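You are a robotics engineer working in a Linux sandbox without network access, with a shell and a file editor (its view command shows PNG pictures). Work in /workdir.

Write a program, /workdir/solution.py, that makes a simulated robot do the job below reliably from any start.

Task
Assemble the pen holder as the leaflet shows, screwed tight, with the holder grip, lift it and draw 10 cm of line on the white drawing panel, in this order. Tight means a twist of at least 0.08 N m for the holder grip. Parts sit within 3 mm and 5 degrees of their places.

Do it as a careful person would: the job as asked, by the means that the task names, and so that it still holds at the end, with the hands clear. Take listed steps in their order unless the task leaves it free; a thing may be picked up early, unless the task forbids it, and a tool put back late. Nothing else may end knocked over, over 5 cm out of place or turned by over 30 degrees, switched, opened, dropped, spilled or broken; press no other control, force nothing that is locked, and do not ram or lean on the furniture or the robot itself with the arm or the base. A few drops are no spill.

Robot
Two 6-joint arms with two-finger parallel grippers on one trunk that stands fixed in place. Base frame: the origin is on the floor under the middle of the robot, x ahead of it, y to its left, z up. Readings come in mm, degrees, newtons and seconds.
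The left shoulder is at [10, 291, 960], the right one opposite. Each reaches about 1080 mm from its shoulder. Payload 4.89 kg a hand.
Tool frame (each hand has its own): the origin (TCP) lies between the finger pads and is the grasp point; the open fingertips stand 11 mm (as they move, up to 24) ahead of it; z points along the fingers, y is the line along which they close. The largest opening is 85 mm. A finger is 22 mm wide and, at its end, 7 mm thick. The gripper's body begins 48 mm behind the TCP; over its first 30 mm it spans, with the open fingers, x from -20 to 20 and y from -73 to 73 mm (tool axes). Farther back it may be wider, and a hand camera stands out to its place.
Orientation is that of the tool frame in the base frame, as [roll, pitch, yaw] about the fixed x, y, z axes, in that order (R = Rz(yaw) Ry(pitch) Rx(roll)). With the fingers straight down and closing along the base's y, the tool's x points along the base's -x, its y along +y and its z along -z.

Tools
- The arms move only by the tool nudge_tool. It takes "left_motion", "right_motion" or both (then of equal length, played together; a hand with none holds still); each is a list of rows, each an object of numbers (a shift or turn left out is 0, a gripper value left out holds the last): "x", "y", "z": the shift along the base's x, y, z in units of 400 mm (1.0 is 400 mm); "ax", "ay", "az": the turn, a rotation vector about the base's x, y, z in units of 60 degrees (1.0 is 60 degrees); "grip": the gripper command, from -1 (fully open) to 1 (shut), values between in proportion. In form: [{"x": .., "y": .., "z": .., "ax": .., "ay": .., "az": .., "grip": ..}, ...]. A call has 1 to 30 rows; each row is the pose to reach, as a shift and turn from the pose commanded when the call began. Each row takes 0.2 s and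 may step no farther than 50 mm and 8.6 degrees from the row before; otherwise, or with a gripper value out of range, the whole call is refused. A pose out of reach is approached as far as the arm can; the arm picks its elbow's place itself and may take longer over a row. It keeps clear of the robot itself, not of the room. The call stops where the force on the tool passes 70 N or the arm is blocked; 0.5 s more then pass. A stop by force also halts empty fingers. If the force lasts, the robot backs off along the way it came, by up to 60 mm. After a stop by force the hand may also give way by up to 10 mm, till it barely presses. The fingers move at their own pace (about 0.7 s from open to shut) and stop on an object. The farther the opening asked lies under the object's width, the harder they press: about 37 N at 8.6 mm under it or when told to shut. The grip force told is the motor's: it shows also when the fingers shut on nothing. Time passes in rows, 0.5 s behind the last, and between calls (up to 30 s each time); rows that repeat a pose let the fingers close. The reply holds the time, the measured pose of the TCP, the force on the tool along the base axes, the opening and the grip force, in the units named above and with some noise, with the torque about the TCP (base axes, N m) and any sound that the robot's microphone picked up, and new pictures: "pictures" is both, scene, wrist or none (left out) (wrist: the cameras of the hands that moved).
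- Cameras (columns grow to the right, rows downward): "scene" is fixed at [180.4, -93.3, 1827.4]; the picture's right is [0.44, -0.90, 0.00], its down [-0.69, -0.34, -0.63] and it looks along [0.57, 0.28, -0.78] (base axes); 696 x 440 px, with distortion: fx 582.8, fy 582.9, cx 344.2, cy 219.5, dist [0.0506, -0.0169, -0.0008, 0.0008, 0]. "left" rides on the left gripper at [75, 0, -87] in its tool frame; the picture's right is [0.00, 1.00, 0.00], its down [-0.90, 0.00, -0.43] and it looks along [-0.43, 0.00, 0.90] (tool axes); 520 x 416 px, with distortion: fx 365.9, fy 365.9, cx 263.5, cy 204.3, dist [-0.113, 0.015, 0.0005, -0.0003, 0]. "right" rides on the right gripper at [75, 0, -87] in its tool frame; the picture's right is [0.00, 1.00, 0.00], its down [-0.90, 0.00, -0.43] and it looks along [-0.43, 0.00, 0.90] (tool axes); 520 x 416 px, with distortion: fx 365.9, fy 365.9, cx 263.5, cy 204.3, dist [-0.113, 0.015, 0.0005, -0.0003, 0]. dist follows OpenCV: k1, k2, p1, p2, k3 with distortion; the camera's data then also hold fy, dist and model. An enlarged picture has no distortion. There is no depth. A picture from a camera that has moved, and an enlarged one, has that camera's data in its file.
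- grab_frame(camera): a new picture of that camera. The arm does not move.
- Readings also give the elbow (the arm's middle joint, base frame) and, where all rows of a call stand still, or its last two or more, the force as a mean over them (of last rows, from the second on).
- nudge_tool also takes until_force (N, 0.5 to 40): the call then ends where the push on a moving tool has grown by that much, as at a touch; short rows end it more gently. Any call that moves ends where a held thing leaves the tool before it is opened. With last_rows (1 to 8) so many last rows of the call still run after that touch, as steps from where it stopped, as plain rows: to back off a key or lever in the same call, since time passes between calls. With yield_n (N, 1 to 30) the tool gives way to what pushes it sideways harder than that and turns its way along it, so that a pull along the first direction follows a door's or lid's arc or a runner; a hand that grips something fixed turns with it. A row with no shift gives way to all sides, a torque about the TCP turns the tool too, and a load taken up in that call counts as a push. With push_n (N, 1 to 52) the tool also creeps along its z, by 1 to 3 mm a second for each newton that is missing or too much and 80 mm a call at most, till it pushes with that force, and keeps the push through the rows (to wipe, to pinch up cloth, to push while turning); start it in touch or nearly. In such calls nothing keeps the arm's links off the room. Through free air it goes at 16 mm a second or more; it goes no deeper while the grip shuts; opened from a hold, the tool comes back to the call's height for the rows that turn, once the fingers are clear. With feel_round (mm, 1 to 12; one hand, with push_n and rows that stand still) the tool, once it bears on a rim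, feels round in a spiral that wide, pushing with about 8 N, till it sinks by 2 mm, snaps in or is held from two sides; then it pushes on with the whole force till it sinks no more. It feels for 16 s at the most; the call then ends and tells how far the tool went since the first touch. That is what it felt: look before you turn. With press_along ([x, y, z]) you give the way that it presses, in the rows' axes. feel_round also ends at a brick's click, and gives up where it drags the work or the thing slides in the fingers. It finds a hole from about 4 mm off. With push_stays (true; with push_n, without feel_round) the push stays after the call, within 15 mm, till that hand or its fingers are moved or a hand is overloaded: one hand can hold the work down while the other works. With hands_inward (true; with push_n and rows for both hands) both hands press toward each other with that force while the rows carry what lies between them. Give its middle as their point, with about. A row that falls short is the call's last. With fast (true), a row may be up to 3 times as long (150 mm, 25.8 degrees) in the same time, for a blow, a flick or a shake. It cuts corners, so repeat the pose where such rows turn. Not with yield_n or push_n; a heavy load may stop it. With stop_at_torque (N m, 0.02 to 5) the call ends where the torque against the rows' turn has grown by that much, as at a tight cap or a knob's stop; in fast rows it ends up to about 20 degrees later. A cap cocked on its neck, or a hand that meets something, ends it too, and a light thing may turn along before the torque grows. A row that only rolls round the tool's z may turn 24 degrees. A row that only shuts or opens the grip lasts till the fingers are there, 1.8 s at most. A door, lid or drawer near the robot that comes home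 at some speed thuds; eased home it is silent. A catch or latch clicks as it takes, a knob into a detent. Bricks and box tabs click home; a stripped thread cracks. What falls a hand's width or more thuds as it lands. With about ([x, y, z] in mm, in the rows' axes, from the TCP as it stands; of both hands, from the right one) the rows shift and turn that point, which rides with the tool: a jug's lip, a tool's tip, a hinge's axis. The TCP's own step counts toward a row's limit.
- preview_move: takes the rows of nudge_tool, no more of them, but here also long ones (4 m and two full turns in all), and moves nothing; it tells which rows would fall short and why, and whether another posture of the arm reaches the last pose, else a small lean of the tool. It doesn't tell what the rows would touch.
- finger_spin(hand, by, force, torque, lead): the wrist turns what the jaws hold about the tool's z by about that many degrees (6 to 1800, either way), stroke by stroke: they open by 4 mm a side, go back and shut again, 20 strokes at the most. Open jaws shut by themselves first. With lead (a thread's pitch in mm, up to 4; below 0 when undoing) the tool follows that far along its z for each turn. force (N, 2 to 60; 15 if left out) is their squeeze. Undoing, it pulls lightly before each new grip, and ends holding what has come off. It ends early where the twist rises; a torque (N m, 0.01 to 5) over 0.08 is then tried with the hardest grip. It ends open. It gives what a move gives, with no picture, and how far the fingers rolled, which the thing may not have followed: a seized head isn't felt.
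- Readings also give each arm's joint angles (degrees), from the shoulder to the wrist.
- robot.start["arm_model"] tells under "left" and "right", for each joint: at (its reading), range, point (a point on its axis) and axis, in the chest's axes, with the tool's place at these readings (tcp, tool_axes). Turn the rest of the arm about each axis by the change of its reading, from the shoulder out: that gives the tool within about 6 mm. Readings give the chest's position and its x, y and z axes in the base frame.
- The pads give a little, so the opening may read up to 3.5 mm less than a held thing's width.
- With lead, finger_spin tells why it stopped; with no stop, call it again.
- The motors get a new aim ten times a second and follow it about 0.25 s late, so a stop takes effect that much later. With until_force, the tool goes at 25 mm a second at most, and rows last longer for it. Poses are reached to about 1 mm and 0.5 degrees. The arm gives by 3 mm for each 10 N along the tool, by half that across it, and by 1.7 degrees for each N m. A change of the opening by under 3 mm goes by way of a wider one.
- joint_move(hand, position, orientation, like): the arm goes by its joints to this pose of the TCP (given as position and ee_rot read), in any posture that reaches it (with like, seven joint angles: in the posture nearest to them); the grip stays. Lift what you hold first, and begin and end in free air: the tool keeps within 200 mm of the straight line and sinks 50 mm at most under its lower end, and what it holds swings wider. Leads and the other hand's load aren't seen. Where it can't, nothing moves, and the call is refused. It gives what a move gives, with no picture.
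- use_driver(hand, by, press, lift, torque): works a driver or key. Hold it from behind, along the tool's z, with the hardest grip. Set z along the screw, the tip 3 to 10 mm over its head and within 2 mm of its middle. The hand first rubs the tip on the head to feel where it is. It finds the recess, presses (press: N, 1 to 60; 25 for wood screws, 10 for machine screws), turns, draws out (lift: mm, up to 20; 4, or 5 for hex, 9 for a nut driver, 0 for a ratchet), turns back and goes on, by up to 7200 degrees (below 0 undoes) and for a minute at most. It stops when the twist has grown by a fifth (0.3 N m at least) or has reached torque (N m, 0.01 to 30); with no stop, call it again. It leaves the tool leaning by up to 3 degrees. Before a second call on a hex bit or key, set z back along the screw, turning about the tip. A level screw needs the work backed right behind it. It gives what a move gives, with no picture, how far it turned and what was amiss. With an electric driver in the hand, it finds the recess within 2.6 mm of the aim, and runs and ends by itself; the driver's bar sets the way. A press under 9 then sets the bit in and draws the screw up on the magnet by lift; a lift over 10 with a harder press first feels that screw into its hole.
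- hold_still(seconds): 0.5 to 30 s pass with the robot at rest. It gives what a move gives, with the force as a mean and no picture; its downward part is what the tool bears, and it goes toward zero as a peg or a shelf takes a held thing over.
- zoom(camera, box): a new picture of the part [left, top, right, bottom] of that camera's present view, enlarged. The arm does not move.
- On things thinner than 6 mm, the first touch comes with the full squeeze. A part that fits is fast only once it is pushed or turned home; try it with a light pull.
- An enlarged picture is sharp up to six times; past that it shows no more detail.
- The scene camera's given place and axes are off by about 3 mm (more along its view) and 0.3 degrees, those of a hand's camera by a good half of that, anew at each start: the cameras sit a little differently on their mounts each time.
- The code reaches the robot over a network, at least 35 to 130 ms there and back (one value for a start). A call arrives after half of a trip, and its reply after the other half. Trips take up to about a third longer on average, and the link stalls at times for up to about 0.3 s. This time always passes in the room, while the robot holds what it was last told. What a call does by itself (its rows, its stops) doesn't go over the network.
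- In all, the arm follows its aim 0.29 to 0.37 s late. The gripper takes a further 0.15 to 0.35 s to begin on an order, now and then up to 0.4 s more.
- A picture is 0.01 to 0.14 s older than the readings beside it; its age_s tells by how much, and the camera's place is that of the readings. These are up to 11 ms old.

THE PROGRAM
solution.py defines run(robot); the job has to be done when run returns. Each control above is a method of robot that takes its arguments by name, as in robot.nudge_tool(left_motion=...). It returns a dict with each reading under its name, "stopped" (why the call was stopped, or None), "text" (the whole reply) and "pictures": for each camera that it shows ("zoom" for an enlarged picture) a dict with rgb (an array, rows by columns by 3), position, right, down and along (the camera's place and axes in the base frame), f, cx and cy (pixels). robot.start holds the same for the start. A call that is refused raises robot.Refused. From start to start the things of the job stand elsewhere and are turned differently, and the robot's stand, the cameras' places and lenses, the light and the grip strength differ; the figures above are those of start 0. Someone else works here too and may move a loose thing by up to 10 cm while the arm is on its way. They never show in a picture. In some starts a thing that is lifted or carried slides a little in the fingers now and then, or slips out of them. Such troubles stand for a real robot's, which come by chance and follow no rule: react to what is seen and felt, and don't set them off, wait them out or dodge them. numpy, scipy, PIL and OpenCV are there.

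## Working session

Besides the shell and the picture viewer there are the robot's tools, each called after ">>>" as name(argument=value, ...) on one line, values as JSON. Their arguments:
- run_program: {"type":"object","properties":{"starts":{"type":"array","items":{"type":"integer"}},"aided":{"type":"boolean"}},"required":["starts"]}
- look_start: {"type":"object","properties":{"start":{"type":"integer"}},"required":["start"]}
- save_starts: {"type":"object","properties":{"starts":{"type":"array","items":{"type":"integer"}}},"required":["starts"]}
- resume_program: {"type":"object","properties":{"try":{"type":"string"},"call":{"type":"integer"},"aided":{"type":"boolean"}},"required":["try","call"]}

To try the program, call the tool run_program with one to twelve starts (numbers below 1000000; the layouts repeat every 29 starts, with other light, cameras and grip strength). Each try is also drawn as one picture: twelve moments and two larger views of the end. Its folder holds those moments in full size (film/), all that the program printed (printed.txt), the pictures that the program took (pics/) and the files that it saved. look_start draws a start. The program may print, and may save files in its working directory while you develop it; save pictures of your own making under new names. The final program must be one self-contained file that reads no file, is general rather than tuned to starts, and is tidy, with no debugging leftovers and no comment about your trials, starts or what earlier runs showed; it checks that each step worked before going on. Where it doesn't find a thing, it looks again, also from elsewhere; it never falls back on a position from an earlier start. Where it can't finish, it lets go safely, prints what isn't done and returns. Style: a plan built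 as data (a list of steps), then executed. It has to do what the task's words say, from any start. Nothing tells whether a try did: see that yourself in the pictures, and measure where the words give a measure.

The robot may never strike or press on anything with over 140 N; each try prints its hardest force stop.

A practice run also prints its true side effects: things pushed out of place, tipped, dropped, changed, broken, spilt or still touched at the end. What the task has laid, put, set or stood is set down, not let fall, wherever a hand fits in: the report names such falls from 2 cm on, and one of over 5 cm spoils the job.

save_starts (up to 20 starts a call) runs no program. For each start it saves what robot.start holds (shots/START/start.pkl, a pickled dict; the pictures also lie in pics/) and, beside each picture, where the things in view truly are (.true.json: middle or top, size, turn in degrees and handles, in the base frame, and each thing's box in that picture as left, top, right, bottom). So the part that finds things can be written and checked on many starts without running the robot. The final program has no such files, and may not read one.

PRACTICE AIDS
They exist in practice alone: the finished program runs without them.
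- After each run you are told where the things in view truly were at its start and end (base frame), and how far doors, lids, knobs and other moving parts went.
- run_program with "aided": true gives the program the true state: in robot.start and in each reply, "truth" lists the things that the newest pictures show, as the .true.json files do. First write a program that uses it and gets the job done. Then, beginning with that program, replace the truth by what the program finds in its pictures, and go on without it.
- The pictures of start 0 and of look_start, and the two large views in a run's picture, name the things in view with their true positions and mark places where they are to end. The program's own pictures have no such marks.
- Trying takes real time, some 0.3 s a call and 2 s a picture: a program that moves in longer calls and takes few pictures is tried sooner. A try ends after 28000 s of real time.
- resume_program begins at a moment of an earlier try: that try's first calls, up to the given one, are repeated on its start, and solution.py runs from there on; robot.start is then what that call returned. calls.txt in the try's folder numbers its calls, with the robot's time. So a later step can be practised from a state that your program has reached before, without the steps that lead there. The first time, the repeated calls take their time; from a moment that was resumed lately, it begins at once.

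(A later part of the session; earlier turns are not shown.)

```bash
cd /workdir && cat src/30_vision.py src/35_find.py
```

```text
# ---------------------------------------------------------------- vision

def band(values, low, high, soft):
    return np.clip((values - low) / soft + 0.5, 0, 1) * np.clip((high - values) / soft + 0.5, 0, 1)


class View:
    """One enlarged picture, with the place of its camera and maps of its edges and colours."""

    def __init__(self, picture, camera, hand, balance):
        self.camera, self.hand = camera, hand
        self.focal, self.middle = picture["f"], np.array([picture["cx"], picture["cy"]])
        self.rgb = picture["rgb"].astype(np.float32)
        self.hsv = cv2.cvtColor(cv2.GaussianBlur(self.rgb, (0, 0), 0.7) * np.float32(balance), cv2.COLOR_RGB2HSV)
        self.maps = {"edge": self.thin_edges(), "rgb": self.rgb}

    def thin_edges(self):
        """One pixel wide edges, each as its doubled normal direction, with weak ones counting less."""
        smooth = cv2.GaussianBlur(np.sqrt(self.rgb + 8) * 24, (0, 0), 1.0)
        dx, dy = (cv2.Sobel(smooth, -1, *order, scale=1 / 8) for order in ((1, 0), (0, 1)))
        doubled = np.dstack([(dx * dx - dy * dy).mean(2), 2 * (dx * dy).mean(2)])
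        power = np.linalg.norm(doubled, axis=2)
        normal = np.arctan2(doubled[..., 1], doubled[..., 0]) / 2
        slope = [(8 * np.sqrt(power) * f(normal)).astype(np.int16) for f in (np.cos, np.sin)]
        ridge = cv2.Canny(*slope, 6, 12, L2gradient=True) > 0
        return doubled * (ridge / (power + 6.0))[..., None]

    def map(self, name, blur=0.0):
        """The map of the edges or of a colour, blurred by so many pixels."""
        if name not in self.maps:
            hue, saturation = COLOURS[name]
            self.maps[name] = band(self.hsv[..., 0], *hue) * band(self.hsv[..., 1], *saturation) * band(self.hsv[..., 2], 30, 999, 20)
        blur = 2 ** (round(2 * np.log2(max(blur, 0.9))) / 2)
        if (name, blur) not in self.maps:
            gain = blur * np.sqrt(2 * np.pi) if name == "edge" else 1
            self.maps[name, blur] = (cv2.GaussianBlur(self.maps[name], (0, 0), blur) * gain).astype(np.float32)
        return self.maps[name, blur]

    def pixels(self, points):
        local = (points - self.camera[0]) @ self.camera[1]
        return local[..., :2] / np.maximum(local[..., 2:], 1) * self.focal + self.middle

    def scale(self, point):
        """Pixels to a millimetre at a point."""
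        return self.focal / max((point - self.camera[0]) @ self.camera[1][:, 2], 1)

    def sample(self, name, points, blur=0.0):
        """A map's values at a two-dimensional array of points."""
        return cv2.remap(self.map(name, blur), self.pixels(points).astype(np.float32), None, cv2.INTER_LINEAR)

    def shows(self, points, bodies=()):
        """Which points lie in the picture, with neither the hand nor one of the bodies before them."""
        pixels = self.pixels(points)
        shown = ((pixels > 2) & (pixels < np.array(self.rgb.shape[1::-1]) - 3)).all(-1)
        sight = self.camera[0] - points[shown, None]
        near = points[shown, None] + unit(sight) * np.r_[0.8, 1.6, 2.5:40:2.5, 40:100:5.0][:, None]
        far = self.camera[0] - unit(sight) * np.minimum(np.arange(50, 130, 5.0)[:, None], np.linalg.norm(sight, axis=-1, keepdims=True) - 1)
        clear = self.hand.distance(far).min(1, initial=1) > -0.25
        for body in (self.hand, *bodies):
            clear &= body.distance(near).min(1, initial=1) > -0.25
        shown[shown] = clear
        return shown


class Outline:
    """What some views should show of a body; it rates poses near the body's own."""

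    def __init__(self, body, views, hiders=()):
        self.body, self.edges, self.patches = body, [], []
        p, R = body.pose
        for view in views:
            eye = (view.camera[0] - p) @ R
            lines = [line for piece in body.pieces for line in piece.edges(eye)]
            points, steps = np.vstack([(l[1:] + l[:-1]) / 2 for l in lines]), np.vstack([np.diff(l, axis=0) for l in lines])
            shown = view.shows(p + points @ R.T, [body, *hiders])
            points, steps = points[shown], steps[shown]
            run = view.pixels(p + (points + steps / 2) @ R.T) - view.pixels(p + (points - steps / 2) @ R.T)
            doubled = 2 * np.arctan2(run[:, 0], -run[:, 1])
            if len(points):
                self.edges.append((view, points, np.stack([np.cos(doubled), np.sin(doubled)], -1),
                                   np.linalg.norm(run, axis=1) / view.scale(p)))
            for piece in body.pieces:
                if piece.colour:
                    points, normals = piece.skin()
                    areas = (normals * unit(eye - points)).sum(1)
                    points, areas = points[areas > 0], areas[areas > 0]
                    shown = view.shows(p + points @ R.T, [body, *hiders])
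                    if shown.any():
                        self.patches.append((view, points[shown], piece.colour, areas[shown]))
        self.length = sum(lengths.sum() for *_, lengths in self.edges)
        self.area = sum(areas.sum() for *_, areas in self.patches)

    def rate(self, positions, rotations, blur):
        """For each pose, the share of its edges that are found and the share of its surface that has the right colour."""
        edge, colour = np.zeros((2, len(positions)))
        for view, points, normals, lengths in self.edges:
            found = view.sample("edge", positions[:, None] + points @ rotations.swapaxes(-1, -2), blur * view.scale(self.body.pose[0]))
            edge += np.clip((found * normals).sum(-1), -0.3, 1.0) @ lengths
        for view, points, name, areas in self.patches:
            colour += view.sample(name, positions[:, None] + points @ rotations.swapaxes(-1, -2), blur * view.scale(self.body.pose[0]) / 2) @ areas
        return edge / (self.length + 15), colour / (self.area + 20)


@dataclass
class Match:
    """A body as fitted to pictures, with the shares of its edges and of its colour that were found."""
    body: Body
    edge: float
    colour: float

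    @property
    def merit(self):
        return self.edge + COLOUR_WEIGHT * self.colour


def fit(body, views, spread, pivot=None, hiders=(), blurs=(2.0, 1.0, 0.5, 0.25)):
    """Move a body till it matches the views, by about so many mm along and degrees about the pivot's axes."""
    pivot = pivot or (body.pose[0], np.eye(3))
    offset, attitude = compose(inverse(pivot), body.pose)
    spread, random = np.array(spread, float), np.random.default_rng(0)
    mean, covariance = np.zeros(6), np.eye(6)

    def poses(draws):
        turns = Rotation.from_rotvec(draws[:, 3:] * spread[3:], degrees=True).as_matrix()
        return pivot[0] + (draws[:, :3] * spread[:3] + turns @ offset) @ pivot[1].T, pivot[1] @ turns @ attitude

    for blur in blurs:
        outline = Outline(body, views, hiders)
        for _ in range(4):
            draws = random.multivariate_normal(mean, covariance, 240)
            edge, colour = outline.rate(*poses(draws), blur)
            best = draws[np.argsort(edge + COLOUR_WEIGHT * colour - 0.004 * (draws ** 2).sum(1))[-24:]]
            covariance = 0.8 * (best - mean).T @ (best - mean) / len(best) + 0.2 * covariance
            mean = best.mean(0)
        positions, rotations = poses(mean[None])
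        body = replace(body, pose=(positions[0], rotations[0]))
    edge, colour = Outline(body, views, hiders).rate(positions, rotations, 0.5)
    return Match(body, edge[0], colour[0])


def search(pieces, middle, colour, attitudes, spots, views, blur, keep=4):
    """The most likely poses of a body that has its middle at one of the spots."""
    tint = [np.concatenate([view.sample(colour, batch[None], 3 * blur * view.scale(spots.mean(0)))[0]
                            for batch in np.array_split(spots, len(spots) // 20000 + 1)]) for view in views]
    spots = spots[(np.min(tint, 0) > 0.05) & (np.mean(tint, 0) > 0.2)]
    tiles, found = np.unique(np.floor(spots / (45 * blur)), axis=0, return_inverse=True)[1].ravel(), []
    for tile in np.unique(tiles):
        here = []
        for R in attitudes:
            positions = spots[tiles == tile] - R @ middle
            edge, tone = Outline(Body(pieces, (positions.mean(0), R)), views).rate(positions, R[None], blur)
            best = np.argmax(edge + COLOUR_WEIGHT * tone)
            here.append(Match(Body(pieces, (positions[best], R)), edge[best], tone[best]))
        found += sorted(here, key=lambda match: -match.merit)[:4]
    return [match.body for match in sorted(found, key=lambda match: -match.merit)[:keep]]


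def best_of(matches):
    return max(matches, key=lambda match: match.merit, default=Match(None, 0.0, 0.0))


def around(point, reach, step):
    return point + grid(np.arange(-reach, reach + 1, step), np.arange(-reach, reach + 1, step), [0.0])


# ---------------------------------------------------------------- finding things

def find_barrel(views):
    spots = grid(np.arange(450, 1000, 4.0), np.arange(-350, 450, 4.0), np.arange(900, 1080, 8.0))
    bodies = search(BARREL, -45 * UP, "blue", [np.eye(3)], spots, views, 3.0)
    return best_of(fit(body, views, [3, 3, 8, 0, 0, 0], blurs=(3, 1.5, 1)) for body in bodies)


def find_slab(pieces, yaws, views, near, reach):
    """The best match for a flat thing that lies at the height of a point and within reach of it."""
    bodies = search(pieces, 0 * UP, pieces[0].colour, [turn("z", yaw) for yaw in yaws], around(near, reach, 5.0), views, 5.0)
    return best_of(fit(body, views, [5, 5, 0, 0, 0, 5], blurs=(4, 2, 1)) for body in bodies)


def find_board(views, near, reach):
    slab = find_slab(BOARD[:1], range(0, 90, 10), views, near, reach)
    return best_of(fit(Body(BOARD, compose(slab.body.pose, (0 * UP, turn("z", yaw)))), views, [1.5, 1.5, 0, 0, 0, 1], blurs=(1, 0.5))
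                   for yaw in range(0, 360, 90) if slab.body)


def find_panel(view, mouth):
    panel = find_slab(PANEL, range(0, 180, 6), [view], mouth + (PANEL_HEIGHT - MOUTH_HEIGHT) * UP, 400)
    return panel.body if panel.edge > 0.4 else None


def fit_resting(part, pose, views, hiders):
    """Fit a part, keeping the height and the side on which it rests."""
    wide = max(1.0, part.length / 40)
    return fit(Body(part.pieces, pose), views, [2 * wide, 2 * wide, wide / 2, 0, 0, 7], (placed(pose, part.middle), np.eye(3)),
               hiders, (1.5 * wide, 0.7 * wide, 0.35))


def fit_alone(body, view, hiders):
    """Rate a body in one view, allowing for the play in that camera's place."""
    return fit(body, [view], [0.7, 0.7, 0.3, 0, 0, 1], hiders=hiders, blurs=(0.7, 0.3))


def refine(part, pose, views, hiders):
    """A part as it rests, or as tipped out of that if the views, each by itself, match clearly better so."""
    rolls = (0, 45) if part is FALLEN else (0,)
    flat = best_of(fit_resting(part, part.turned(pose, turn("z", roll)), views, hiders) for roll in rolls).body
    tipped = fit(flat, views, [1.5, 1.5, 3, 9, 9, 3], (placed(flat.pose, part.middle), np.eye(3)), hiders, (1.5, 1.0, 0.7, 0.35)).body
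    if angle_between(tipped.pose[1][:, 2], flat.pose[1][:, 2]) < 150 / part.length:
        return flat
    gain = np.mean([fit_alone(tipped, view, hiders).merit - fit_alone(flat, view, hiders).merit for view in views])
    return tipped if gain > 0.05 else flat


def overlaps(body, others, depth):
    """Whether a body would sink so deep into one of the others."""
    points = placed(body.pose, np.vstack([piece.skin()[0] for piece in body.pieces]))
    return any((other.distance(points) < -depth).mean() > 0.08 for other in others)


def find_part(part, views, floor, others):
    """Matches for a part that stands or lies on one of the floor's points beside the other bodies, best first."""
    standing = part.length / 2, [turn("z", yaw) for yaw in range(0, 90 if part.square else 1, 15)]
    lying = (14.0 if part is FALLEN else part.width / 2,
             [turn("z", yaw) @ turn("y", 90) for yaw in (range(0, 180, 15) if part.reversible else range(0, 360, 10))])
    matches = []
    for height, attitudes in [standing] * (part is not FALLEN) + [lying] * (part is not GRIP):
        bodies = search(part.pieces, part.middle, part.colour, attitudes, floor + height * UP, views, max(1.0, part.length / 30), 40)
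        bodies = [body for body in bodies if not (part is SPACER and overlaps(body, others, 1.2))]
        middles = [placed(body.pose, part.middle) for body in bodies]
        distinct = [body for k, body in enumerate(bodies) if all(np.linalg.norm(middles[k] - other) > 5 for other in middles[:k])]
        matches += [fit_resting(part, body.pose, views, others) for body in distinct[:4]]
    return sorted(matches, key=lambda match: -match.merit)


def borne_out(body, view, hiders, edge):
    """Whether one view by itself shows a body at its pose, with at least that share of its edges."""
    match = fit_alone(body, view, hiders)
    return match.edge > edge and match.colour > 0.35


def screw_side_up(pose, view, hiders):
    """The grip's pose with z through its screw head, if the view shows that or the threaded hole opposite it; else None."""
    for rotation in [turn("x", angle) for angle in (0, 90, 180, 270)] + [turn("y", angle) for angle in (90, 270)]:
        face = GRIP.turned(pose, rotation)
        rings = placed(face, np.array([ring(radius, GRIP.length + 0.3) for radius in (3.0, 6.3, 10.3)]))
        if unit(view.camera[0] - rings[0, 0]) @ face[1][:, 2] > 0.4 and view.shows(rings[1], hiders).all():
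            head, hole, plain = np.median(view.sample("rgb", rings), 1)
            if np.linalg.norm(hole - plain) > 0.3 * np.linalg.norm(plain):
                return GRIP.turned(face, turn("y", 180))
            if np.linalg.norm(head - plain) > 0.2 * np.linalg.norm(plain):
                return face
    return None


def sunk_part(mouth, view):
    """What lies topmost down in the shade of the barrel, seen from above: the refill is an even disc, the spacer a light ring."""
    outer, inner = np.median(view.sample("rgb", mouth + np.array([ring(4.3, -25), ring(1.0, -25)])), 1)
    if outer[1] < 0.5 * inner[1] or outer.max() > 0.6 * view.rgb.max():
        return None
    return REFILL if outer[1] < 1.17 * inner[1] else SPACER


def proud_length(part, mouth, view):
    """How far a part's colour reaches up from the barrel's mouth in a view from the side."""
    heights, aside = np.arange(0.5, 40, 0.5), np.arange(-4.5, 4.6, 0.5)
    across = unit(np.cross(UP, mouth - view.camera[0]))
    tint = view.sample(part.colour, mouth + heights[:, None, None] * UP + aside[:, None] * across).mean(1)
    return heights[np.argmax(np.cumsum(tint - 0.3))]


def free_lane(panel, view):
    """The ends of a line along the panel that runs over the cleanest paper, as near to the robot as that allows."""
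    lanes = []
    for across, along in grid(np.arange(-60, 61, 15.0), np.arange(-50, 51, 25.0)):
        strip = grid(across + np.arange(-10, 10.1, 0.5), along + np.arange(-12, LINE_LENGTH + 12) - LINE_LENGTH / 2, [0.0])
        shade = view.sample("rgb", placed(panel.pose, strip)[None])[0, :, 1]
        ends = placed(panel.pose, np.array([[across, along + sign * LINE_LENGTH / 2, 0] for sign in (-1, 1)]))
        lanes.append((np.sum(shade < 0.8 * np.median(shade)) + ends[0, 0] / 10 + abs(along + 30) / 10, ends[np.argsort(ends[:, 1])]))
    return min(lanes, key=lambda lane: lane[0])[1]


def drawn_length(ends, view):
    """The longest unbroken stretch of ink that a view shows near a line."""
    along = unit(ends[1] - ends[0])
    steps, aside = np.arange(-10, LINE_LENGTH + 10.0), np.arange(-9, 9.1, 0.25)
    shade = view.sample("rgb", ends[0] + steps[:, None, None] * along + aside[:, None] * np.cross(UP, along))[..., 1]
    inked = shade.min(1) < 0.85 * np.median(shade, 1)
    return max((len(list(run)) - 1 for ink, run in itertools.groupby(inked) if ink), default=0)
```

```bash
cd /workdir && cat src/40_cell.py
```

```text
# ---------------------------------------------------------------- holds

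@dataclass
class Hold:
    """How a hand holds a part: the part's pose in the tool frame, and whether a leaning hand has its camera on top."""
    part: Part
    pose: tuple
    camera_up: bool = False

    @property
    def tilt(self):
        """The fingers' lean from straight down when the part is upright."""
        return angle_between(self.pose[1][:, 2], -UP)

    def fits(self, opening):
        return opening > self.part.width - 3.6

    def hand_for(self, point, heading):
        """The hand's pose that stands the part upright on a point."""
        R = lean(heading, 0, self.camera_up)
        R = swing(R @ self.pose[1][:, 2], UP) @ R
        return point - R @ self.pose[0], R

    def free_length(self):
        """How far the part can go into the barrel before the fingers meet its rim."""
        points = placed(inverse(self.pose), pad(self.part.width))
        return points[np.hypot(points[:, 0], points[:, 1]) < self.part.width * 0.71, 2].min(initial=self.part.length)

    def bearing_length(self):
        """The length along which the pads bear on the part."""
        points = placed(inverse(self.pose), pad(self.part.width))
        heights = points[(np.abs(points[:, 0]) < 0.5) & (points[:, 2] < self.part.length), 2]
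        return np.ptp(heights) if len(heights) else 0.0

    def stand_off(self):
        """Where the part has to hang, from the barrel's mouth at heading 0, for the hand's camera to see both."""
        rim, options = ring(8.3, 0), []
        for short, height in ((32, 12), (45, 12), (0, 22), (-15, 22), (60, 12), (-15, 35)):
            hand = self.hand_for(np.array([-short, 0, height]), 0)
            eye, axes = compose(hand, (CAMERA_AT, CAMERA_AXES))
            rays = rim + np.linspace(0, 0.7, 50)[:, None, None] * (eye - rim)
            hiders = Body(gripper(self.part.width), hand), Body(self.part.pieces, compose(hand, self.pose))
            seen = (np.min([body.distance(rays) for body in hiders], (0, 1)) > 1) & (unit(rim - eye) @ axes[:, 2] > 0.9)
            options.append((seen.sum(), np.array([-short, 0, height])))
        return max(options, key=lambda option: option[0])[1]


def working_grasps(part, pose):
    """The grasps with which a part can be stood upright, each as its drawback, the hand's pose and the hold."""
    liked_tilt, liked_camera = (0, False) if part is HOLDER else (33, True)
    tilts = [tilt for tilt in TILTS if tilt >= 45 or part is not FALLEN]
    ways_up = [part.turned(pose, turn("y", over)) for over in (0, 180)[:1 + part.reversible]]
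    for tilt, camera_up, beyond in itertools.product(tilts, (True, False), {10.0, part.depth}):
        hand = lean(0, tilt, camera_up)
        across = np.array([beyond - (pad(part.width) @ hand[0]).max(), 0, 0])
        grasp = (across + (part.free - Hold(part, inverse((across, hand))).free_length()) * UP, hand)
        contact = Hold(part, inverse(grasp)).bearing_length()
        drawback = 3 * max(0, 7 - contact) + 10 - beyond + abs(tilt - liked_tilt) / 3 + 15 * (camera_up != liked_camera)
        for way_up, spin in itertools.product(ways_up if contact > 4 else (), range(0, 360, 90 if part.square else 10)):
            spun = compose((0 * UP, turn("z", spin)), grasp)
            yield drawback, compose(way_up, spun), Hold(part, inverse(spun), camera_up)


def passing_grasps(part, pose):
    """The grasps that serve to move a part aside. A small round part may be taken askew, as it swings into line."""
    handle, axes = placed(pose, part.handle), pose[1]
    lying = abs(axes[2, 2]) < 0.7
    for tilt, camera_up, aside in itertools.product((0, 15, 30, 45), (True, False), (0, 5, -5)):
        hand = lean(bearing(axes[:, 2 if lying else 0]), tilt, camera_up)
        points = pad(part.width) @ hand.T
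        level = points[np.abs(points[:, 2] - points[:, 2].min() - part.depth) < 0.5].mean(0)
        grasp = (aside * unit(hand[:, 0] * [1, 1, 0]) + part.width / 2 * hand[:, 1] - level, hand)
        for spin in range(0, 360, 10 if part.reversible else 90 if part is GRIP else 180):
            pick = compose((handle, turn("z", spin)), grasp)
            swung = compose((handle, turn("z", spin * part.reversible)), (pose[0] - handle, axes))
            askew = abs(np.sin(np.radians(spin))) * (lying and part.reversible)
            yield 25 * askew + 2 * abs(aside) + tilt / 5, pick, Hold(part, compose(inverse(pick), swung), camera_up)


def shortfall(margin, wanted):
    """The cost of having less room than wanted; forbidding where there is none."""
    return max(0.0, wanted - margin) * 2 + (1000 if margin < 0 else 0)


@dataclass
class Grasp:
    """A planned grasp. Its heading is that for the part's use; it has none if it only serves to lay the part down better."""
    cost: float = 1000.0
    arm: Arm = None
    pick: tuple = None
    opening: float = None
    hold: Hold = None
    heading: float = None


# ---------------------------------------------------------------- the cell

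class Cell:
    """The two arms, what they have seen so far, and moves that keep clear of it."""

    def __init__(self, robot):
        readings = dict(robot.start)
        self.right, self.left = Arm(robot, "right", readings), Arm(robot, "left", readings)
        self.homes = {self.right: (np.array([480.0, -150, 1270]), lean(15, 25, False)),
                      self.left: (np.array([480.0, 200, 1270]), lean(-15, 25, False))}
        self.berths = {self.right: (np.array([400.0, -280, 1270]), lean(15, 0, False)),
                       self.left: (np.array([420.0, 330, 1270]), lean(-15, 0, False))}
        self.fixtures = self.barrel = self.board = self.panel = self.topmost = self.holder = self.lane = None
        self.waiting, self.loose, self.left_at = [REFILL, GRIP, WEIGHT, SPACER], {}, {}

    @property
    def mouth(self):
        return self.barrel.pose[0]

    @property
    def table(self):
        return self.mouth[2] - MOUTH_HEIGHT

    def move_barrel(self, barrel):
        """Take on a new fit of the barrel. The heights of the table and of the flat things on it go by its mouth."""
        rise, self.barrel = barrel.pose[0][2] - self.mouth[2], barrel
        self.board, self.panel = (body and replace(body, pose=raised(body.pose, rise)) for body in (self.board, self.panel))

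    def other(self, arm):
        return self.left if arm is self.right else self.right

    def seat(self, part):
        return self.mouth + part.seat * UP

    def supports(self):
        """The table and the flat things on it."""
        return [body for body in (Body(STAND, self.barrel.pose), self.board, self.panel) if body]

    def bodies(self, but=None):
        """All that is known to stand on the table, less a part."""
        parts = [Body(part.pieces, pose) for part, pose in self.loose.items() if part is not but]
        return self.supports() + parts + ([] if but in (HOLDER, FALLEN) else [self.barrel])

    def mounted(self):
        """What sticks out of the barrel's mouth."""
        return [] if WEIGHT in self.waiting else [Body(WEIGHT.pieces, (self.seat(WEIGHT), np.eye(3)))]

    def floor(self, near, part):
        """Points of the table round a place, close enough to find a part on, lifted onto the flat things that cover them."""
        points = around(np.array([*near[:2], self.table]), SEARCH_REACH, max(1.5, part.length / 30))
        for height in (PANEL_HEIGHT, STAND_HEIGHT, BOARD_HEIGHT):
            raised_points = points * [1, 1, 0] + (self.table + height) * UP
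            covered = np.min([body.distance(raised_points - 2.5 * UP) for body in self.supports()], 0) < 0.5
            points[covered] = raised_points[covered]
        return points

    def gap(self, arm, pose):
        """How many mm an arm at a pose keeps from the other one."""
        other = self.other(arm)
        here, there = (links(each.kinematics.solve(at)[2]) for each, at in ((arm, pose), (other, other.aim)))
        return (np.linalg.norm(here[:, None] - there, axis=2) - LINK_RADII[:, None] - LINK_RADII).min()

    def margin(self, arm, pose):
        """How many mm an arm has to spare at a pose, as to its reach, its joints, the fixtures and the other arm."""
        joints, slack, corners = arm.kinematics.solve(pose)
        travel = np.delete(np.minimum(joints - arm.kinematics.range[:, 0], arm.kinematics.range[:, 1] - joints), 2)
        return min(slack - 15, 4 * (travel.min() - 2), 3 * (55 - abs(joints[5] - 90)), self.gap(arm, pose),
                   (self.fixtures.distance(links(corners)) - LINK_RADII)[:9].min())

    def room(self, points, but=None):
        """How far some points keep from all that stands on the table."""
        return min(body.distance(points).min() for body in self.bodies(but))

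    def route(self, arm, goal):
        """The poses of a way to a goal that passes over everything on the table."""
        hanging = [piece.hull() for piece in (*gripper(arm.opening), CAMERA)]
        if arm.hold:
            hanging += [placed(arm.hold.pose, piece.skin()[0]) for piece in arm.hold.part.pieces]
        drop = max(-(np.vstack(hanging) @ R[2]).min() for _, R in arm.line(arm.aim, goal) + [arm.aim])
        level = self.mouth[2] + drop + (-62 if arm.hold and arm.hold.part in (HOLDER, FALLEN) else 32)
        start, end, home = (raised(pose, max(0.0, level - pose[0][2])) for pose in (arm.aim, goal, self.homes[arm]))
        routes = []
        for stops in ([arm.aim, start, end, goal], [arm.aim, start, home, end, goal]):
            routes.append([pose for a, b in zip(stops, stops[1:]) for pose in arm.line(a, b)] + [goal])
            if min(self.margin(arm, pose) for pose in routes[-1]) > -5:
                break
        return max(routes, key=lambda poses: min(self.margin(arm, pose) for pose in poses))

    def travel(self, arm, goal):
        """Go to a pose; if the other arm is in the way, both draw back first."""
        for may_make_way in (goal is not self.berths[arm], False):
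            route = self.route(arm, goal)
            if not may_make_way or min(self.gap(arm, pose) for pose in route) > 5:
                if arm.follow(route):
                    return
                if arm.readings["stopped"] or not may_make_way:
                    raise Mishap(f"the {arm.side} arm did not get through: {arm.readings['stopped'] or 'it fell short'}")
            self.park_both()

    def park(self, arm):
        if np.linalg.norm(arm.aim[0] - self.berths[arm][0]) > 10:
            self.travel(arm, self.berths[arm])

    def park_both(self):
        """Take both hands to their berths, first the one that has the clearer way."""
        for arm in sorted(self.berths, key=lambda arm: -min(self.gap(arm, pose) for pose in self.route(arm, self.berths[arm]))):
            self.park(arm)

    def look_at(self, arm, point, reach, side=0.0, back=5.0, distance=290.0):
        """Take a picture of a point from above, so many degrees to one side of the arm's way there and back along it."""
        heading, options = arm.heading_to(point), []
        for more, yaw, camera_up in itertools.product((0, 10, 20, 30), (-45, -25, 10, 25, 45), (True, False)):
            sight = -turn("z", heading) @ turn("x", -side) @ turn("y", -back - more) @ UP
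            R = lean(heading + yaw, 17, camera_up)
            R = swing(R @ CAMERA_AXES @ [0, -0.12, 1], sight) @ R
            pose = (point - distance * sight - R @ CAMERA_AT, R)
            options.append((more + abs(arm.roll(pose) - arm.roll(arm.aim)) / 15 + shortfall(self.margin(arm, pose), 15), pose))
        cost, pose = min(options, key=lambda option: option[0])
        if cost < 1000:
            self.travel(arm, pose)
        return arm.look(point, reach)

    def watch_mouth(self, arm, heading):
        """Bring a camera to look at the barrel's mouth from the side, as nearly along a heading as it can."""
        options = []
        for off, rise in itertools.product((0, 10, -10, 20, -20, 35, -35), (8, 16)):
            R = lean(heading + off, 64.5 - rise, False)
            pose = (self.mouth + 5 * UP - R @ (260 * CAMERA_AXES[:, 2] + CAMERA_AT), R)
            options.append((abs(off) + rise + shortfall(self.margin(arm, pose), 10), pose))
        goal = min(options, key=lambda option: option[0])[1]
        if np.linalg.norm(goal[0] - arm.aim[0]) > 50 or angle_between(goal[1][:, 0], arm.aim[1][:, 0]) > 25:
            self.travel(arm, goal)

    def attend(self, arm, goal, heading):
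        """Bring a hand to a pose by the barrel and the other one's camera to watch it, also if that has to make way first."""
        self.watch_mouth(self.other(arm), heading)
        self.travel(arm, goal)
        if np.linalg.norm(self.other(arm).aim[0] - self.berths[self.other(arm)][0]) < 10:
            self.watch_mouth(self.other(arm), heading)

    def peer_in(self):
        """Pictures of the barrel's mouth from straight above and from the side."""
        heading = self.right.heading_to(self.mouth) + 10
        R = lean(heading, 35)
        self.attend(self.right, (self.mouth + 195 * UP - R @ CAMERA_AT, R), heading - 90)
        return [self.right.look(self.mouth, 26), self.left.look(self.mouth + 5 * UP, 34)]

    def best_heading(self, arm, hold, points, headings=None):
        """What speaks against the best heading for standing a held part on each of the points, and that heading."""
        direct, bulk = arm.heading_to(points[0]), np.vstack([piece.hull() for piece in (*gripper(0)[-2:], CAMERA)])
        options = []
        for heading in direct + np.arange(-60, 61, 10) if headings is None else headings:
            hands = [hold.hand_for(point, heading) for point in points]
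            margin = min(self.margin(arm, hand) for hand in hands)
            if margin > 0 and hold.tilt > 40:
                margin = min(margin, self.room(np.vstack([placed(hand, bulk) for hand in hands]), hold.part))
            options.append((abs((heading - direct + 170) % 360 - 180) / 5 + shortfall(margin, 15), heading))
        return min(options)

    def best_rest(self, arm, hold):
        """What speaks against the best way to set a held part down on the free front of the table, and the hand's pose for it."""
        part, (foot, axes) = hold.part, hold.pose
        spots = [np.array([*self.mouth[:2] + (-215, aside), self.table]) for aside in (-40, 60, -140)]
        spot = max(spots, key=lambda spot: min(90.0, self.room(spot + 14 * UP + ring(30, 0), part)))
        handy = unit(UP + 0.6 * unit(((self.left if part in (HOLDER, FALLEN) else self.right).kinematics.base - spot) * [1, 1, 0]))
        plumb = axes[:, 2] if abs(axes[1, 2]) < 0.7 else axes[:, 0]
        hull = np.vstack([piece.hull() for piece in (*gripper(part.width), CAMERA)])
        skin = placed(hold.pose, np.vstack([piece.skin()[0] for piece in part.pieces]))
        options = []
        for down in (sign * way for sign in (1, -1) for way in (plumb, unit(np.cross(plumb, [0, 1, 0])))):
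            level = swing(turn("y", 180) @ down, -UP) @ turn("y", 180)
            fall = max(0.0, (skin @ level[2]).min() - (hull @ level[2]).min() + 1)
            height = fall - (skin @ level[2]).min()
            risk = 4 * fall + 300 * (abs(down @ axes[:, 2]) > 0.7 and not part.stands)
            for yaw in range(0, 360 if down[2] > 0.3 else 0, 15):
                R = turn("z", yaw) @ level
                hand = (spot + height * UP - R @ (foot + axes @ part.middle) * [1, 1, 0], R)
                awkward = min(angle_between(sign * R @ axes[:, 2], handy) for sign in (1, -1)[:1 + part.reversible])
                margin = min(self.margin(arm, raised(hand, up)) for up in (0, 150))
                options.append((risk + awkward / 2 + shortfall(margin, 25), hand))
        return min(options, key=lambda option: option[0])

    def plan_grasp(self, arm, part, pose, goals=None):
        """The best grasp on a part for standing it on the goal points; without these, for laying it down better."""
        skin = placed(pose, np.vstack([piece.skin()[0] for piece in part.pieces]))
        skin = skin[np.linalg.norm(skin - placed(pose, part.handle), axis=1) < 22]
        options = [(drawback + shortfall(min(self.margin(arm, raised(pick, up)) for up in (0, HOVER, 150)), 15), pick, hold)
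                   for drawback, pick, hold in (working_grasps if goals else passing_grasps)(part, pose) if pick[1][2, 2] < -0.5]
        best, uses = Grasp(), {}
        for cost, pick, hold in sorted(options, key=lambda option: option[0]):
            if cost > best.cost:
                break
            key = np.round(placed(hold.pose, np.array([0 * UP, 100 * UP]))).astype(int).tobytes()
            if key not in uses:
                uses[key] = self.best_heading(arm, hold, goals) if goals else (self.best_rest(arm, hold)[0], None)
            effort, heading = uses[key]
            cost += effort + (abs(arm.roll(pick) - arm.roll(hold.hand_for(goals[0], heading))) / 15 if goals else 0)
            opening = max(part.width, 2 * np.abs((skin - pick[0]) @ pick[1][:, 1]).max()) + JAW_ROOM
            if cost < best.cost:
                hull = placed(pick, np.vstack([piece.hull() for piece in (*gripper(opening), CAMERA)]))
                cost += shortfall(4 * self.room(hull + np.array([0, 8, 16, 30, 45, 60, 90, 120])[:, None, None] * UP, part), 16)
            if cost < best.cost:
                best = Grasp(cost, arm, pick, opening, hold, heading)
        return best
```

```bash
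cd /workdir && cat src/50_look.py src/55_handle.py
```

```text
# ---------------------------------------------------------------- looking

def survey(cell):
    """Find the barrel and the parts board with both hand cameras, from further places if need be."""
    arms = (cell.left, cell.right)
    for shift in LOOKOUTS:
        for arm in arms:
            lookout = (cell.homes[arm][0] + shift, cell.homes[arm][1])
            if cell.barrel:
                cell.travel(arm, lookout)
            else:
                arm.move(lookout, rest=1, opening=FULL_OPENING)
                arm.calibrate()
        views = [arm.look() for arm in arms]
        barrel = find_barrel(views)
        if barrel.merit > 0.6:
            board = find_board(views, barrel.body.pose[0] + (BOARD_HEIGHT - MOUTH_HEIGHT) * UP, 400)
            if board.merit > 0.65:
                cell.barrel, cell.board = barrel.body, board.body
                cell.fixtures = cell.fixtures or Body(FIXTURES, barrel.body.pose)
                cell.panel = find_panel(views[0], cell.mouth)
                return
    raise Mishap("the barrel and the parts board are not to be seen")


def sight_mouth(cell, views, hiders=()):
    """Fit the barrel anew in two views, and bring the second camera in line with the first."""
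    above, beside = views
    both = fit(cell.barrel, views, [2.5, 2.5, 1.5, 0, 0, 0], hiders=hiders)
    if both.edge < 0.55:
        return False
    cell.move_barrel(fit(both.body, [above], [0.7, 0.7, 0, 0, 0, 0], hiders=hiders, blurs=(0.5, 0.25)).body)
    seen = fit(cell.barrel, [beside], [0.7, 0.5, 0, 0, 0, 0], (cell.mouth, beside.camera[1]), hiders, (0.5, 0.25)).body
    beside.camera = (beside.camera[0] + cell.mouth - seen.pose[0], beside.camera[1])
    return True


def sight_on_barrel(cell, part):
    """The pose of a part that is in or on the barrel, or of the holder in its stand; None if it is not there."""
    above, beside = views = cell.peer_in()
    if part in (REFILL, SPACER) and (sunk := sunk_part(cell.mouth, above)):
        return (cell.seat(part), np.eye(3)) if part in (sunk, REFILL) else None
    if part is WEIGHT and abs(proud_length(part, cell.mouth, beside) - part.length - part.seat) < 2.2:
        return cell.seat(part), np.eye(3)
    hiders = [] if part is HOLDER else [Body(FULL_BARREL, cell.barrel.pose)]
    guesses = [Body(part.pieces, (cell.mouth + (top - part.length) * UP, turn("z", yaw)))
               for top in (6, 17, 27, 37) for yaw in range(0, 90 if part.square else 1, 30)]
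    matches = [fit(guess, views, [1.5, 1.5, 3, 2, 2, 12], (cell.mouth, np.eye(3)), hiders) for guess in guesses]
    match = best_of(match for match in matches if match.body.pose[0][2] + part.length > cell.mouth[2] + 2.5)
    return match.body.pose if match.body and borne_out(match.body, beside, hiders, 0.4 if part.square else 0.22) else None


def seated(cell, part, pose):
    """Whether a part, if it was seen, sits in its place; the grip may be screwed down further."""
    if pose is None:
        return False
    excess = pose[0][2] - cell.seat(part)[2]
    if not part.square:
        return abs(excess) < 5
    return angle_between(pose[1][:, 2], UP) < 4 and -2.5 - THREAD_LENGTH * (part is GRIP) < excess < 2.5


def confirm(cell, arm, part, views, floor):
    """The pose of a part, if the views show it on that floor and enlarged pictures from two sides bear this out."""
    others, reach, edge = cell.bodies(but=part), 12 + part.length * 0.6, 0.42 if part is FALLEN else 0.52
    for match in find_part(part, views, floor, others)[:5]:
        if match.merit < 0.5:
            break
        middle = placed(match.body.pose, part.middle)
        close = arm.look(middle, reach)
        if not borne_out(refine(part, match.body.pose, [*views, close], others), close, others, edge):
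            continue
        for side, back in OBLIQUES:
            oblique = cell.look_at(arm, middle, reach, side, back)
            body = refine(part, match.body.pose, [*views, close, oblique], others)
            if part is SPACER and overlaps(body, others, 2.5):
                break
            if all(borne_out(body, view, others, edge) for view in (close, oblique)):
                if part is not GRIP:
                    return body.pose
                if pose := screw_side_up(body.pose, close, others) or screw_side_up(body.pose, oblique, others):
                    return pose
    return None


def note_neighbours(cell, part, views, spot):
    """Bring up to date where the other loose parts stand round a spot."""
    others = [other for other in cell.waiting if other is not part]
    cell.loose = {other: pose for other, pose in cell.loose.items()
                  if other in others and np.abs(pose[0] - spot)[:2].max() > SEARCH_REACH}
    for other in others:
        if other not in cell.loose:
            match = best_of(find_part(other, views, cell.floor(spot, other), cell.bodies()))
            if match.edge > (0.45 if other is SPACER else 0.3) and match.colour > 0.55:
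                cell.loose[other] = match.body.pose


def locate(cell, part, attempt):
    """Find a part: first where it was left, then on the board, then all over the table."""
    likely = cell.left_at.get(part.name, cell.board.pose[0])
    spots = cell.mouth + grid([-270, -90, 90], [-360, -180, 0, 180], [0])
    spots = [likely, likely, cell.board.pose[0], *sorted(spots, key=lambda spot: np.linalg.norm(spot - likely))]
    for number, spot in enumerate(spots):
        spot = np.array([*spot[:2], cell.table + 25])
        arm = cell.left if spot[1] > cell.mouth[1] + (-60 if part is FALLEN else 60) else cell.right
        if np.linalg.norm((cell.other(arm).aim[0] - spot)[:2]) < 230:
            cell.park(cell.other(arm))
        views = [cell.look_at(arm, spot, SEARCH_REACH + part.length / 4, side) for side in SIDES[(attempt + number) % len(SIDES)]]
        if np.linalg.norm(spot - cell.board.pose[0]) < 110:
            board = find_board(views, cell.board.pose[0], 120)
            cell.board = board.body if board.merit > 0.65 else cell.board
        note_neighbours(cell, part, views, spot)
        if pose := confirm(cell, arm, part, views, cell.floor(spot, part)):
            return pose
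    raise Mishap(f"the {part.name} is not to be seen")


def sight_hold(arm, views):
    """Fit the held part between the fingers, allowing for its having slid, swivelled or rolled there."""
    part, hand = arm.hold.part, arm.pose
    pose = compose(hand, arm.hold.pose)
    across = unit(np.cross(hand[1][:, 1], pose[1][:, 2]))
    pivot = (placed(pose, part.handle), np.column_stack([across, hand[1][:, 1], np.cross(across, hand[1][:, 1])]))
    starts = [(np.eye(3), 1.5, 3, 1.5), (np.eye(3), 5, 14, 4)]
    starts += [(turn("y", angle), 3, 5, 2) for angle in (-24, -12, 12, 24) if part.stands]
    starts += [(turn("z", angle), 3, 5, 2) for angle in (-30, 30) if part is FALLEN]
    matches = []
    for rotation, slide, swivel, blur in starts:
        guess = Body(part.pieces, compose(compose(pivot, (0 * UP, rotation)), compose(inverse(pivot), pose)))
        spread = [slide, 0.4, slide, 0.6, swivel, 12 if part is FALLEN else 0.6]
        matches.append(fit(guess, views, spread, pivot, [arm.hand], np.geomspace(blur, 0.25, 5)))
    match = best_of(matches)
    if match.edge < 0.4:
        raise Mishap(f"the {part.name} does not sit in the fingers as it should")
    arm.hold.pose = compose(inverse(hand), match.body.pose)


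def sight_panel(cell):
    """Find the drawing panel from above, and give that view."""
    arm = cell.left
    for shift in LOOKOUTS:
        if cell.panel:
            view = cell.look_at(arm, cell.panel.pose[0], 150, distance=360)
            panel = fit(cell.panel, [view], [4, 4, 0, 0, 0, 1.5], blurs=(4, 2, 0.8))
            if panel.edge > 0.5:
                cell.panel = panel.body
                return view
        cell.travel(arm, (cell.homes[arm][0] + shift, cell.homes[arm][1]))
        cell.panel = find_panel(arm.look(), cell.mouth)
    raise Mishap("the drawing panel is not to be seen")


def line_is_drawn(cell):
    length = drawn_length(cell.lane, cell.look_at(cell.left, cell.lane.mean(0), 85))
    print(f"The line measures {length} mm.")
    return length > LINE_NEEDED


# ---------------------------------------------------------------- handling

def pick_up(cell, grasp, pose):
    """Look once more at a part that lies at a pose, grasp it and lift it."""
    arm, hold, part = grasp.arm, grasp.hold, grasp.hold.part
    cell.travel(arm, raised(grasp.pick, HOVER))
    handle = placed(pose, part.handle)
    view = arm.look(handle, 20 + part.length / 4)
    seen = fit(Body(part.pieces, pose), [view], [1.5, 1.5, 0, 0, 0, 2], (handle, np.eye(3)), cell.bodies(but=part))
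    cell.left_at[part.name] = handle
    if seen.edge < (0.27 if part is FALLEN else 0.38):
        raise Mishap(f"the {part.name} is no longer where it was seen")
    pick = compose(seen.body.pose, compose(inverse(pose), grasp.pick))
    arm.grip(grasp.opening)
    if not (arm.move(raised(pick, 30), step=20) and arm.settle(raised(pick, 30), within=0.7)):
        raise Mishap(f"the way to the {part.name} is blocked")
    if not arm.move(raised(arm.aim, pick[0][2] - arm.pose[0][2]), step=5, rest=1, until_force=6):
        if arm.pose[0][2] > pick[0][2] + 2.5:
            raise Mishap(f"the fingers met something beside the {part.name}")
        arm.move(raised(arm.aim, 1.0))
    arm.grip(0)
    if not hold.fits(arm.opening) or arm.opening > grasp.opening - JAW_ROOM + 2.5:
        raise Mishap(f"the fingers did not get hold of the {part.name}")
    slip = (pick[0] - arm.pose[0]) @ arm.pose[1]
    arm.hold = replace(hold, pose=(hold.pose[0] + slip * [1, 0, 1], hold.pose[1]))
    if not arm.move(raised(arm.aim, 50), step=15):
        raise Mishap(f"the {part.name} does not come free")


def let_go(arm):
    """Open the fingers just far enough to pass the part, draw them up, and open them wide."""
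    room = 40.0 if arm.hold and arm.hold.part is FALLEN else JAW_ROOM
    arm.hold = None
    arm.grip(min(arm.opening + room, FULL_OPENING))
    arm.move(raised(arm.aim, 50), step=20)
    arm.grip(FULL_OPENING)


def set_down(cell, arm):
    """Lay the held part on the free front of the table."""
    cell.park(cell.other(arm))
    hand = cell.best_rest(arm, arm.hold)[1]
    cell.travel(arm, raised(hand, 30))
    arm.move(raised(hand, -1), step=4, rest=1, until_force=4)
    cell.left_at[arm.hold.part.name] = placed(compose(arm.pose, arm.hold.pose), arm.hold.part.middle)
    let_go(arm)


def take(cell, arm, part, goals, attempt, pose=None):
    """Pick up a part so that it can be stood on the goal points, laying it down better first if need be.

    Gives the heading at which to bring it there."""
    for _ in range(4):
        pose = pose or locate(cell, part, attempt)
        grasp = cell.plan_grasp(arm, part, pose, goals)
        if grasp.cost > 70:
            cell.park(cell.other(arm))
            grasp = cell.plan_grasp(arm, part, pose, goals)
        if grasp.cost > 90 and part is not HOLDER:
            cell.park(arm)
            grasp = min(grasp, *(cell.plan_grasp(hand, part, pose) for hand in (arm, cell.other(arm))), key=lambda plan: plan.cost)
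        if grasp.arm is None:
            raise Mishap(f"no hand can get at the {part.name}")
        pick_up(cell, grasp, pose)
        if grasp.heading is not None:
            return grasp.heading
        set_down(cell, grasp.arm)
        pose = None
    raise Mishap(f"the {part.name} does not come to lie well")


def line_up(cell, heading):
    """Hold the part upright beside the mouth, and measure both in the same two pictures. Gives the heading to go on with."""
    arm, part = cell.right, cell.right.hold.part
    for _ in range(4):
        if cell.margin(arm, arm.hold.hand_for(cell.mouth, heading)) < 0:
            heading = cell.best_heading(arm, arm.hold, [cell.mouth, cell.mouth + 40 * UP])[1]
        short = cell.mouth + turn("z", heading) @ arm.hold.stand_off()
        goal = arm.hold.hand_for(short, heading)
        if np.linalg.norm(goal[0] - arm.aim[0]) > 60:
            cell.attend(arm, goal, heading - 90)
        else:
            cell.watch_mouth(cell.left, heading - 90)
            arm.move(goal, step=15, rest=1)
        between, reach = (short + cell.mouth) / 2, 22 + np.linalg.norm(short - cell.mouth) / 2
        views = [arm.look(between + min(part.length, 60) / 2 * UP, reach), cell.left.look(between + 6 * UP, reach)]
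        if not sight_mouth(cell, views, [*cell.mounted(), arm.hand, Body(part.pieces, compose(arm.pose, arm.hold.pose))]):
            survey(cell)
            continue
        sight_hold(arm, views)
        foot, attitude = compose(arm.pose, arm.hold.pose)
        if angle_between(attitude[:, 2], UP) < 4 and np.linalg.norm(foot - short) < 6:
            return heading
    raise Mishap(f"the {part.name} cannot be lined up with the barrel")


def lower_in(cell, heading):
    """Lower the held part into the mouth; where it meets the rim, try again a little aside."""
    arm, part = cell.right, cell.right.hold.part
    for attempt in range(8):
        afresh = attempt in (0, 2, 5)
        if afresh:
            heading = line_up(cell, heading)
        depth = 2 - part.seat if part is GRIP else min(arm.hold.free_length() - 0.5, -part.seat)
        enough = -1.8 - part.seat if part is GRIP else min(max(depth - 2, 1.5), 40)
        if depth < 2:
            raise Mishap(f"too little of the {part.name} stands out of the fingers")
        aside = 0.8 * turn("z", 144 * attempt)[:, 0] * (not afresh)
        arm.settle(arm.hold.hand_for(cell.mouth + aside + (8 if part is GRIP else 3) * UP, heading))
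        foot = compose(arm.pose, arm.hold.pose)[0]
        arm.move(raised(arm.aim, cell.mouth[2] - depth - foot[2]), step=4, rest=1, until_force=5)
        reached = cell.mouth[2] - compose(arm.pose, arm.hold.pose)[0][2]
        if reached > enough:
            return
        arm.move(raised(arm.aim, reached + 10), step=10)
    raise Mishap(f"the {part.name} does not go onto the barrel")


def plan_strokes(cell, arm):
    """The least tilt at which an arm can turn the grip by over a quarter, with the lowest and highest heading for that."""
    direct, hub = arm.heading_to(cell.mouth), cell.mouth + 25 * UP
    for tilt in (0, 12, 20, 28, 36):
        def clear(heading):
            return all(cell.margin(arm, (hub + height * UP, lean(heading, tilt, False))) > 3 for height in (0, 45))

        low, high = (list(itertools.takewhile(clear, direct + sign * np.arange(0, 145, 5))) for sign in (-1, 1))
        if low and high[-1] - low[-1] >= 100:
            return tilt, low[-1], high[-1]
    raise Failed("no arm can turn the grip")


def tighten(arm, wrench, heading, low, rest):
    """Turn on in small steps till the twist stands at the tight mark. Gives the heading reached, and whether it does."""
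    for heading in np.arange(heading, max(heading - 24, low - 4), -1.5):
        arm.move(wrench(heading), rest=2)
        if arm.torque[2] - rest > TIGHT:
            return heading, True
    return heading, False


def turn_grip(cell, pose):
    """Turn the grip clockwise, stroke by stroke, till it is tight. True if it has become so."""
    arm = cell.left
    cell.watch_mouth(cell.right, cell.right.heading_to(cell.mouth) + 10)
    tilt, low, high = plan_strokes(cell, arm)
    yaw, foot, turned, tight = bearing(pose[1][:, 0]), pose[0][2], 0.0, False
    start = high - (high - yaw) % 90

    def wrench(heading, sinking=True):
        height = max(foot - sinking * (start - heading) / 360 * THREAD_PITCH, cell.seat(GRIP)[2] - THREAD_LENGTH)
        return np.array([*cell.mouth[:2], height + 9 + fingertip(GRIP.width) * np.cos(np.radians(tilt))]), lean(heading, tilt, False)

    cell.travel(arm, raised(wrench(start), 45))
    arm.grip(GRIP.width * 2.1)
    arm.move(wrench(start), step=5, until_force=6)
    while not tight and turned < 6 * 360:
        arm.settle(wrench(start), within=0.7)
        arm.grip(GRIP.width - 3)
        if abs(arm.opening - GRIP.width) > 3:
            raise Mishap("the fingers did not get hold of the grip")
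        rest, headings = arm.torque[2], np.linspace(start, low, int((start - low) / 5) + 2)
        yaw = low
        if not arm.follow([wrench(heading) for heading in headings[1:]], stop_at_torque=0.1):
            yaw = min(np.arange(start, low, -0.5), key=lambda heading: np.abs(wrench(heading)[1] - arm.aim[1]).sum())
            yaw, tight = tighten(arm, wrench, yaw, low, rest)
        arm.grip(GRIP.width * 2.1)
        turned, foot = turned + start - yaw, foot - (start - yaw) / 360 * THREAD_PITCH
        start = high - (high - yaw) % 90
        if not tight:
            arm.follow([wrench(heading, False) for heading in np.linspace(yaw, start, int(abs(start - yaw) / 8) + 2)[1:]])
    let_go(arm)
    return tight


def stand_holder(cell):
    """Put the held holder into its stand. Held by its grip, it goes in with its square collar turned as it sat there."""
    arm, seat = cell.left, cell.seat(HOLDER)
    near_enough = 3.0 if arm.hold.part is HOLDER else 12.0

    def hand_for(height, twist):
        askew = bearing(cell.holder[1][:, 0]) - bearing(compose(arm.hold.hand_for(seat, 0), arm.hold.pose)[1][:, 0])
        headings = askew + twist + np.arange(0, 360, 90) if arm.hold.part is HOLDER else None
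        return arm.hold.hand_for(seat + height * UP, cell.best_heading(arm, arm.hold, [seat, seat + 70 * UP], headings)[1])

    def short():
        return compose(arm.pose, arm.hold.pose)[0][2] - seat[2]

    for tries_left, twist in reversed(list(enumerate((1.5, -1, 4, 1.5)))):
        cell.attend(arm, hand_for(72, twist), cell.right.heading_to(cell.mouth) + 10)
        sight_hold(arm, [arm.look(seat + 150 * UP, 55), cell.right.look(seat + 130 * UP, 85)])
        arm.move(hand_for(72, twist))
        arm.settle(hand_for(58, twist))
        arm.move(raised(arm.aim, -59), step=4, rest=1, until_force=7)
        if near_enough < short() < 45:
            arm.follow([arm.aim] * 3, push_n=8, feel_round=2.5, press_along=[0, 0, -1])
        if short() < (near_enough if tries_left else 30):
            return let_go(arm)
    raise Mishap("the holder does not go back into its stand")


def find_holder(cell, attempt):
    """The pose of the holder in its stand. If it has fallen, it is stood there first."""
    for _ in range(3):
        if pose := sight_on_barrel(cell, HOLDER):
            return pose
        cell.park_both()
        take(cell, cell.left, FALLEN, [cell.seat(HOLDER), cell.seat(HOLDER) + 70 * UP], attempt)
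        stand_holder(cell)
    raise Mishap("the holder does not stay in its stand")


def take_holder(cell, pose, points, attempt):
    """Lift the holder from its stand by its grip, for standing it on the points. Gives the heading for that."""
    cell.watch_mouth(cell.right, cell.right.heading_to(cell.mouth) + 10)
    return take(cell, cell.left, HOLDER, [*points, cell.seat(HOLDER), cell.seat(HOLDER) + 70 * UP], attempt, pose)
```

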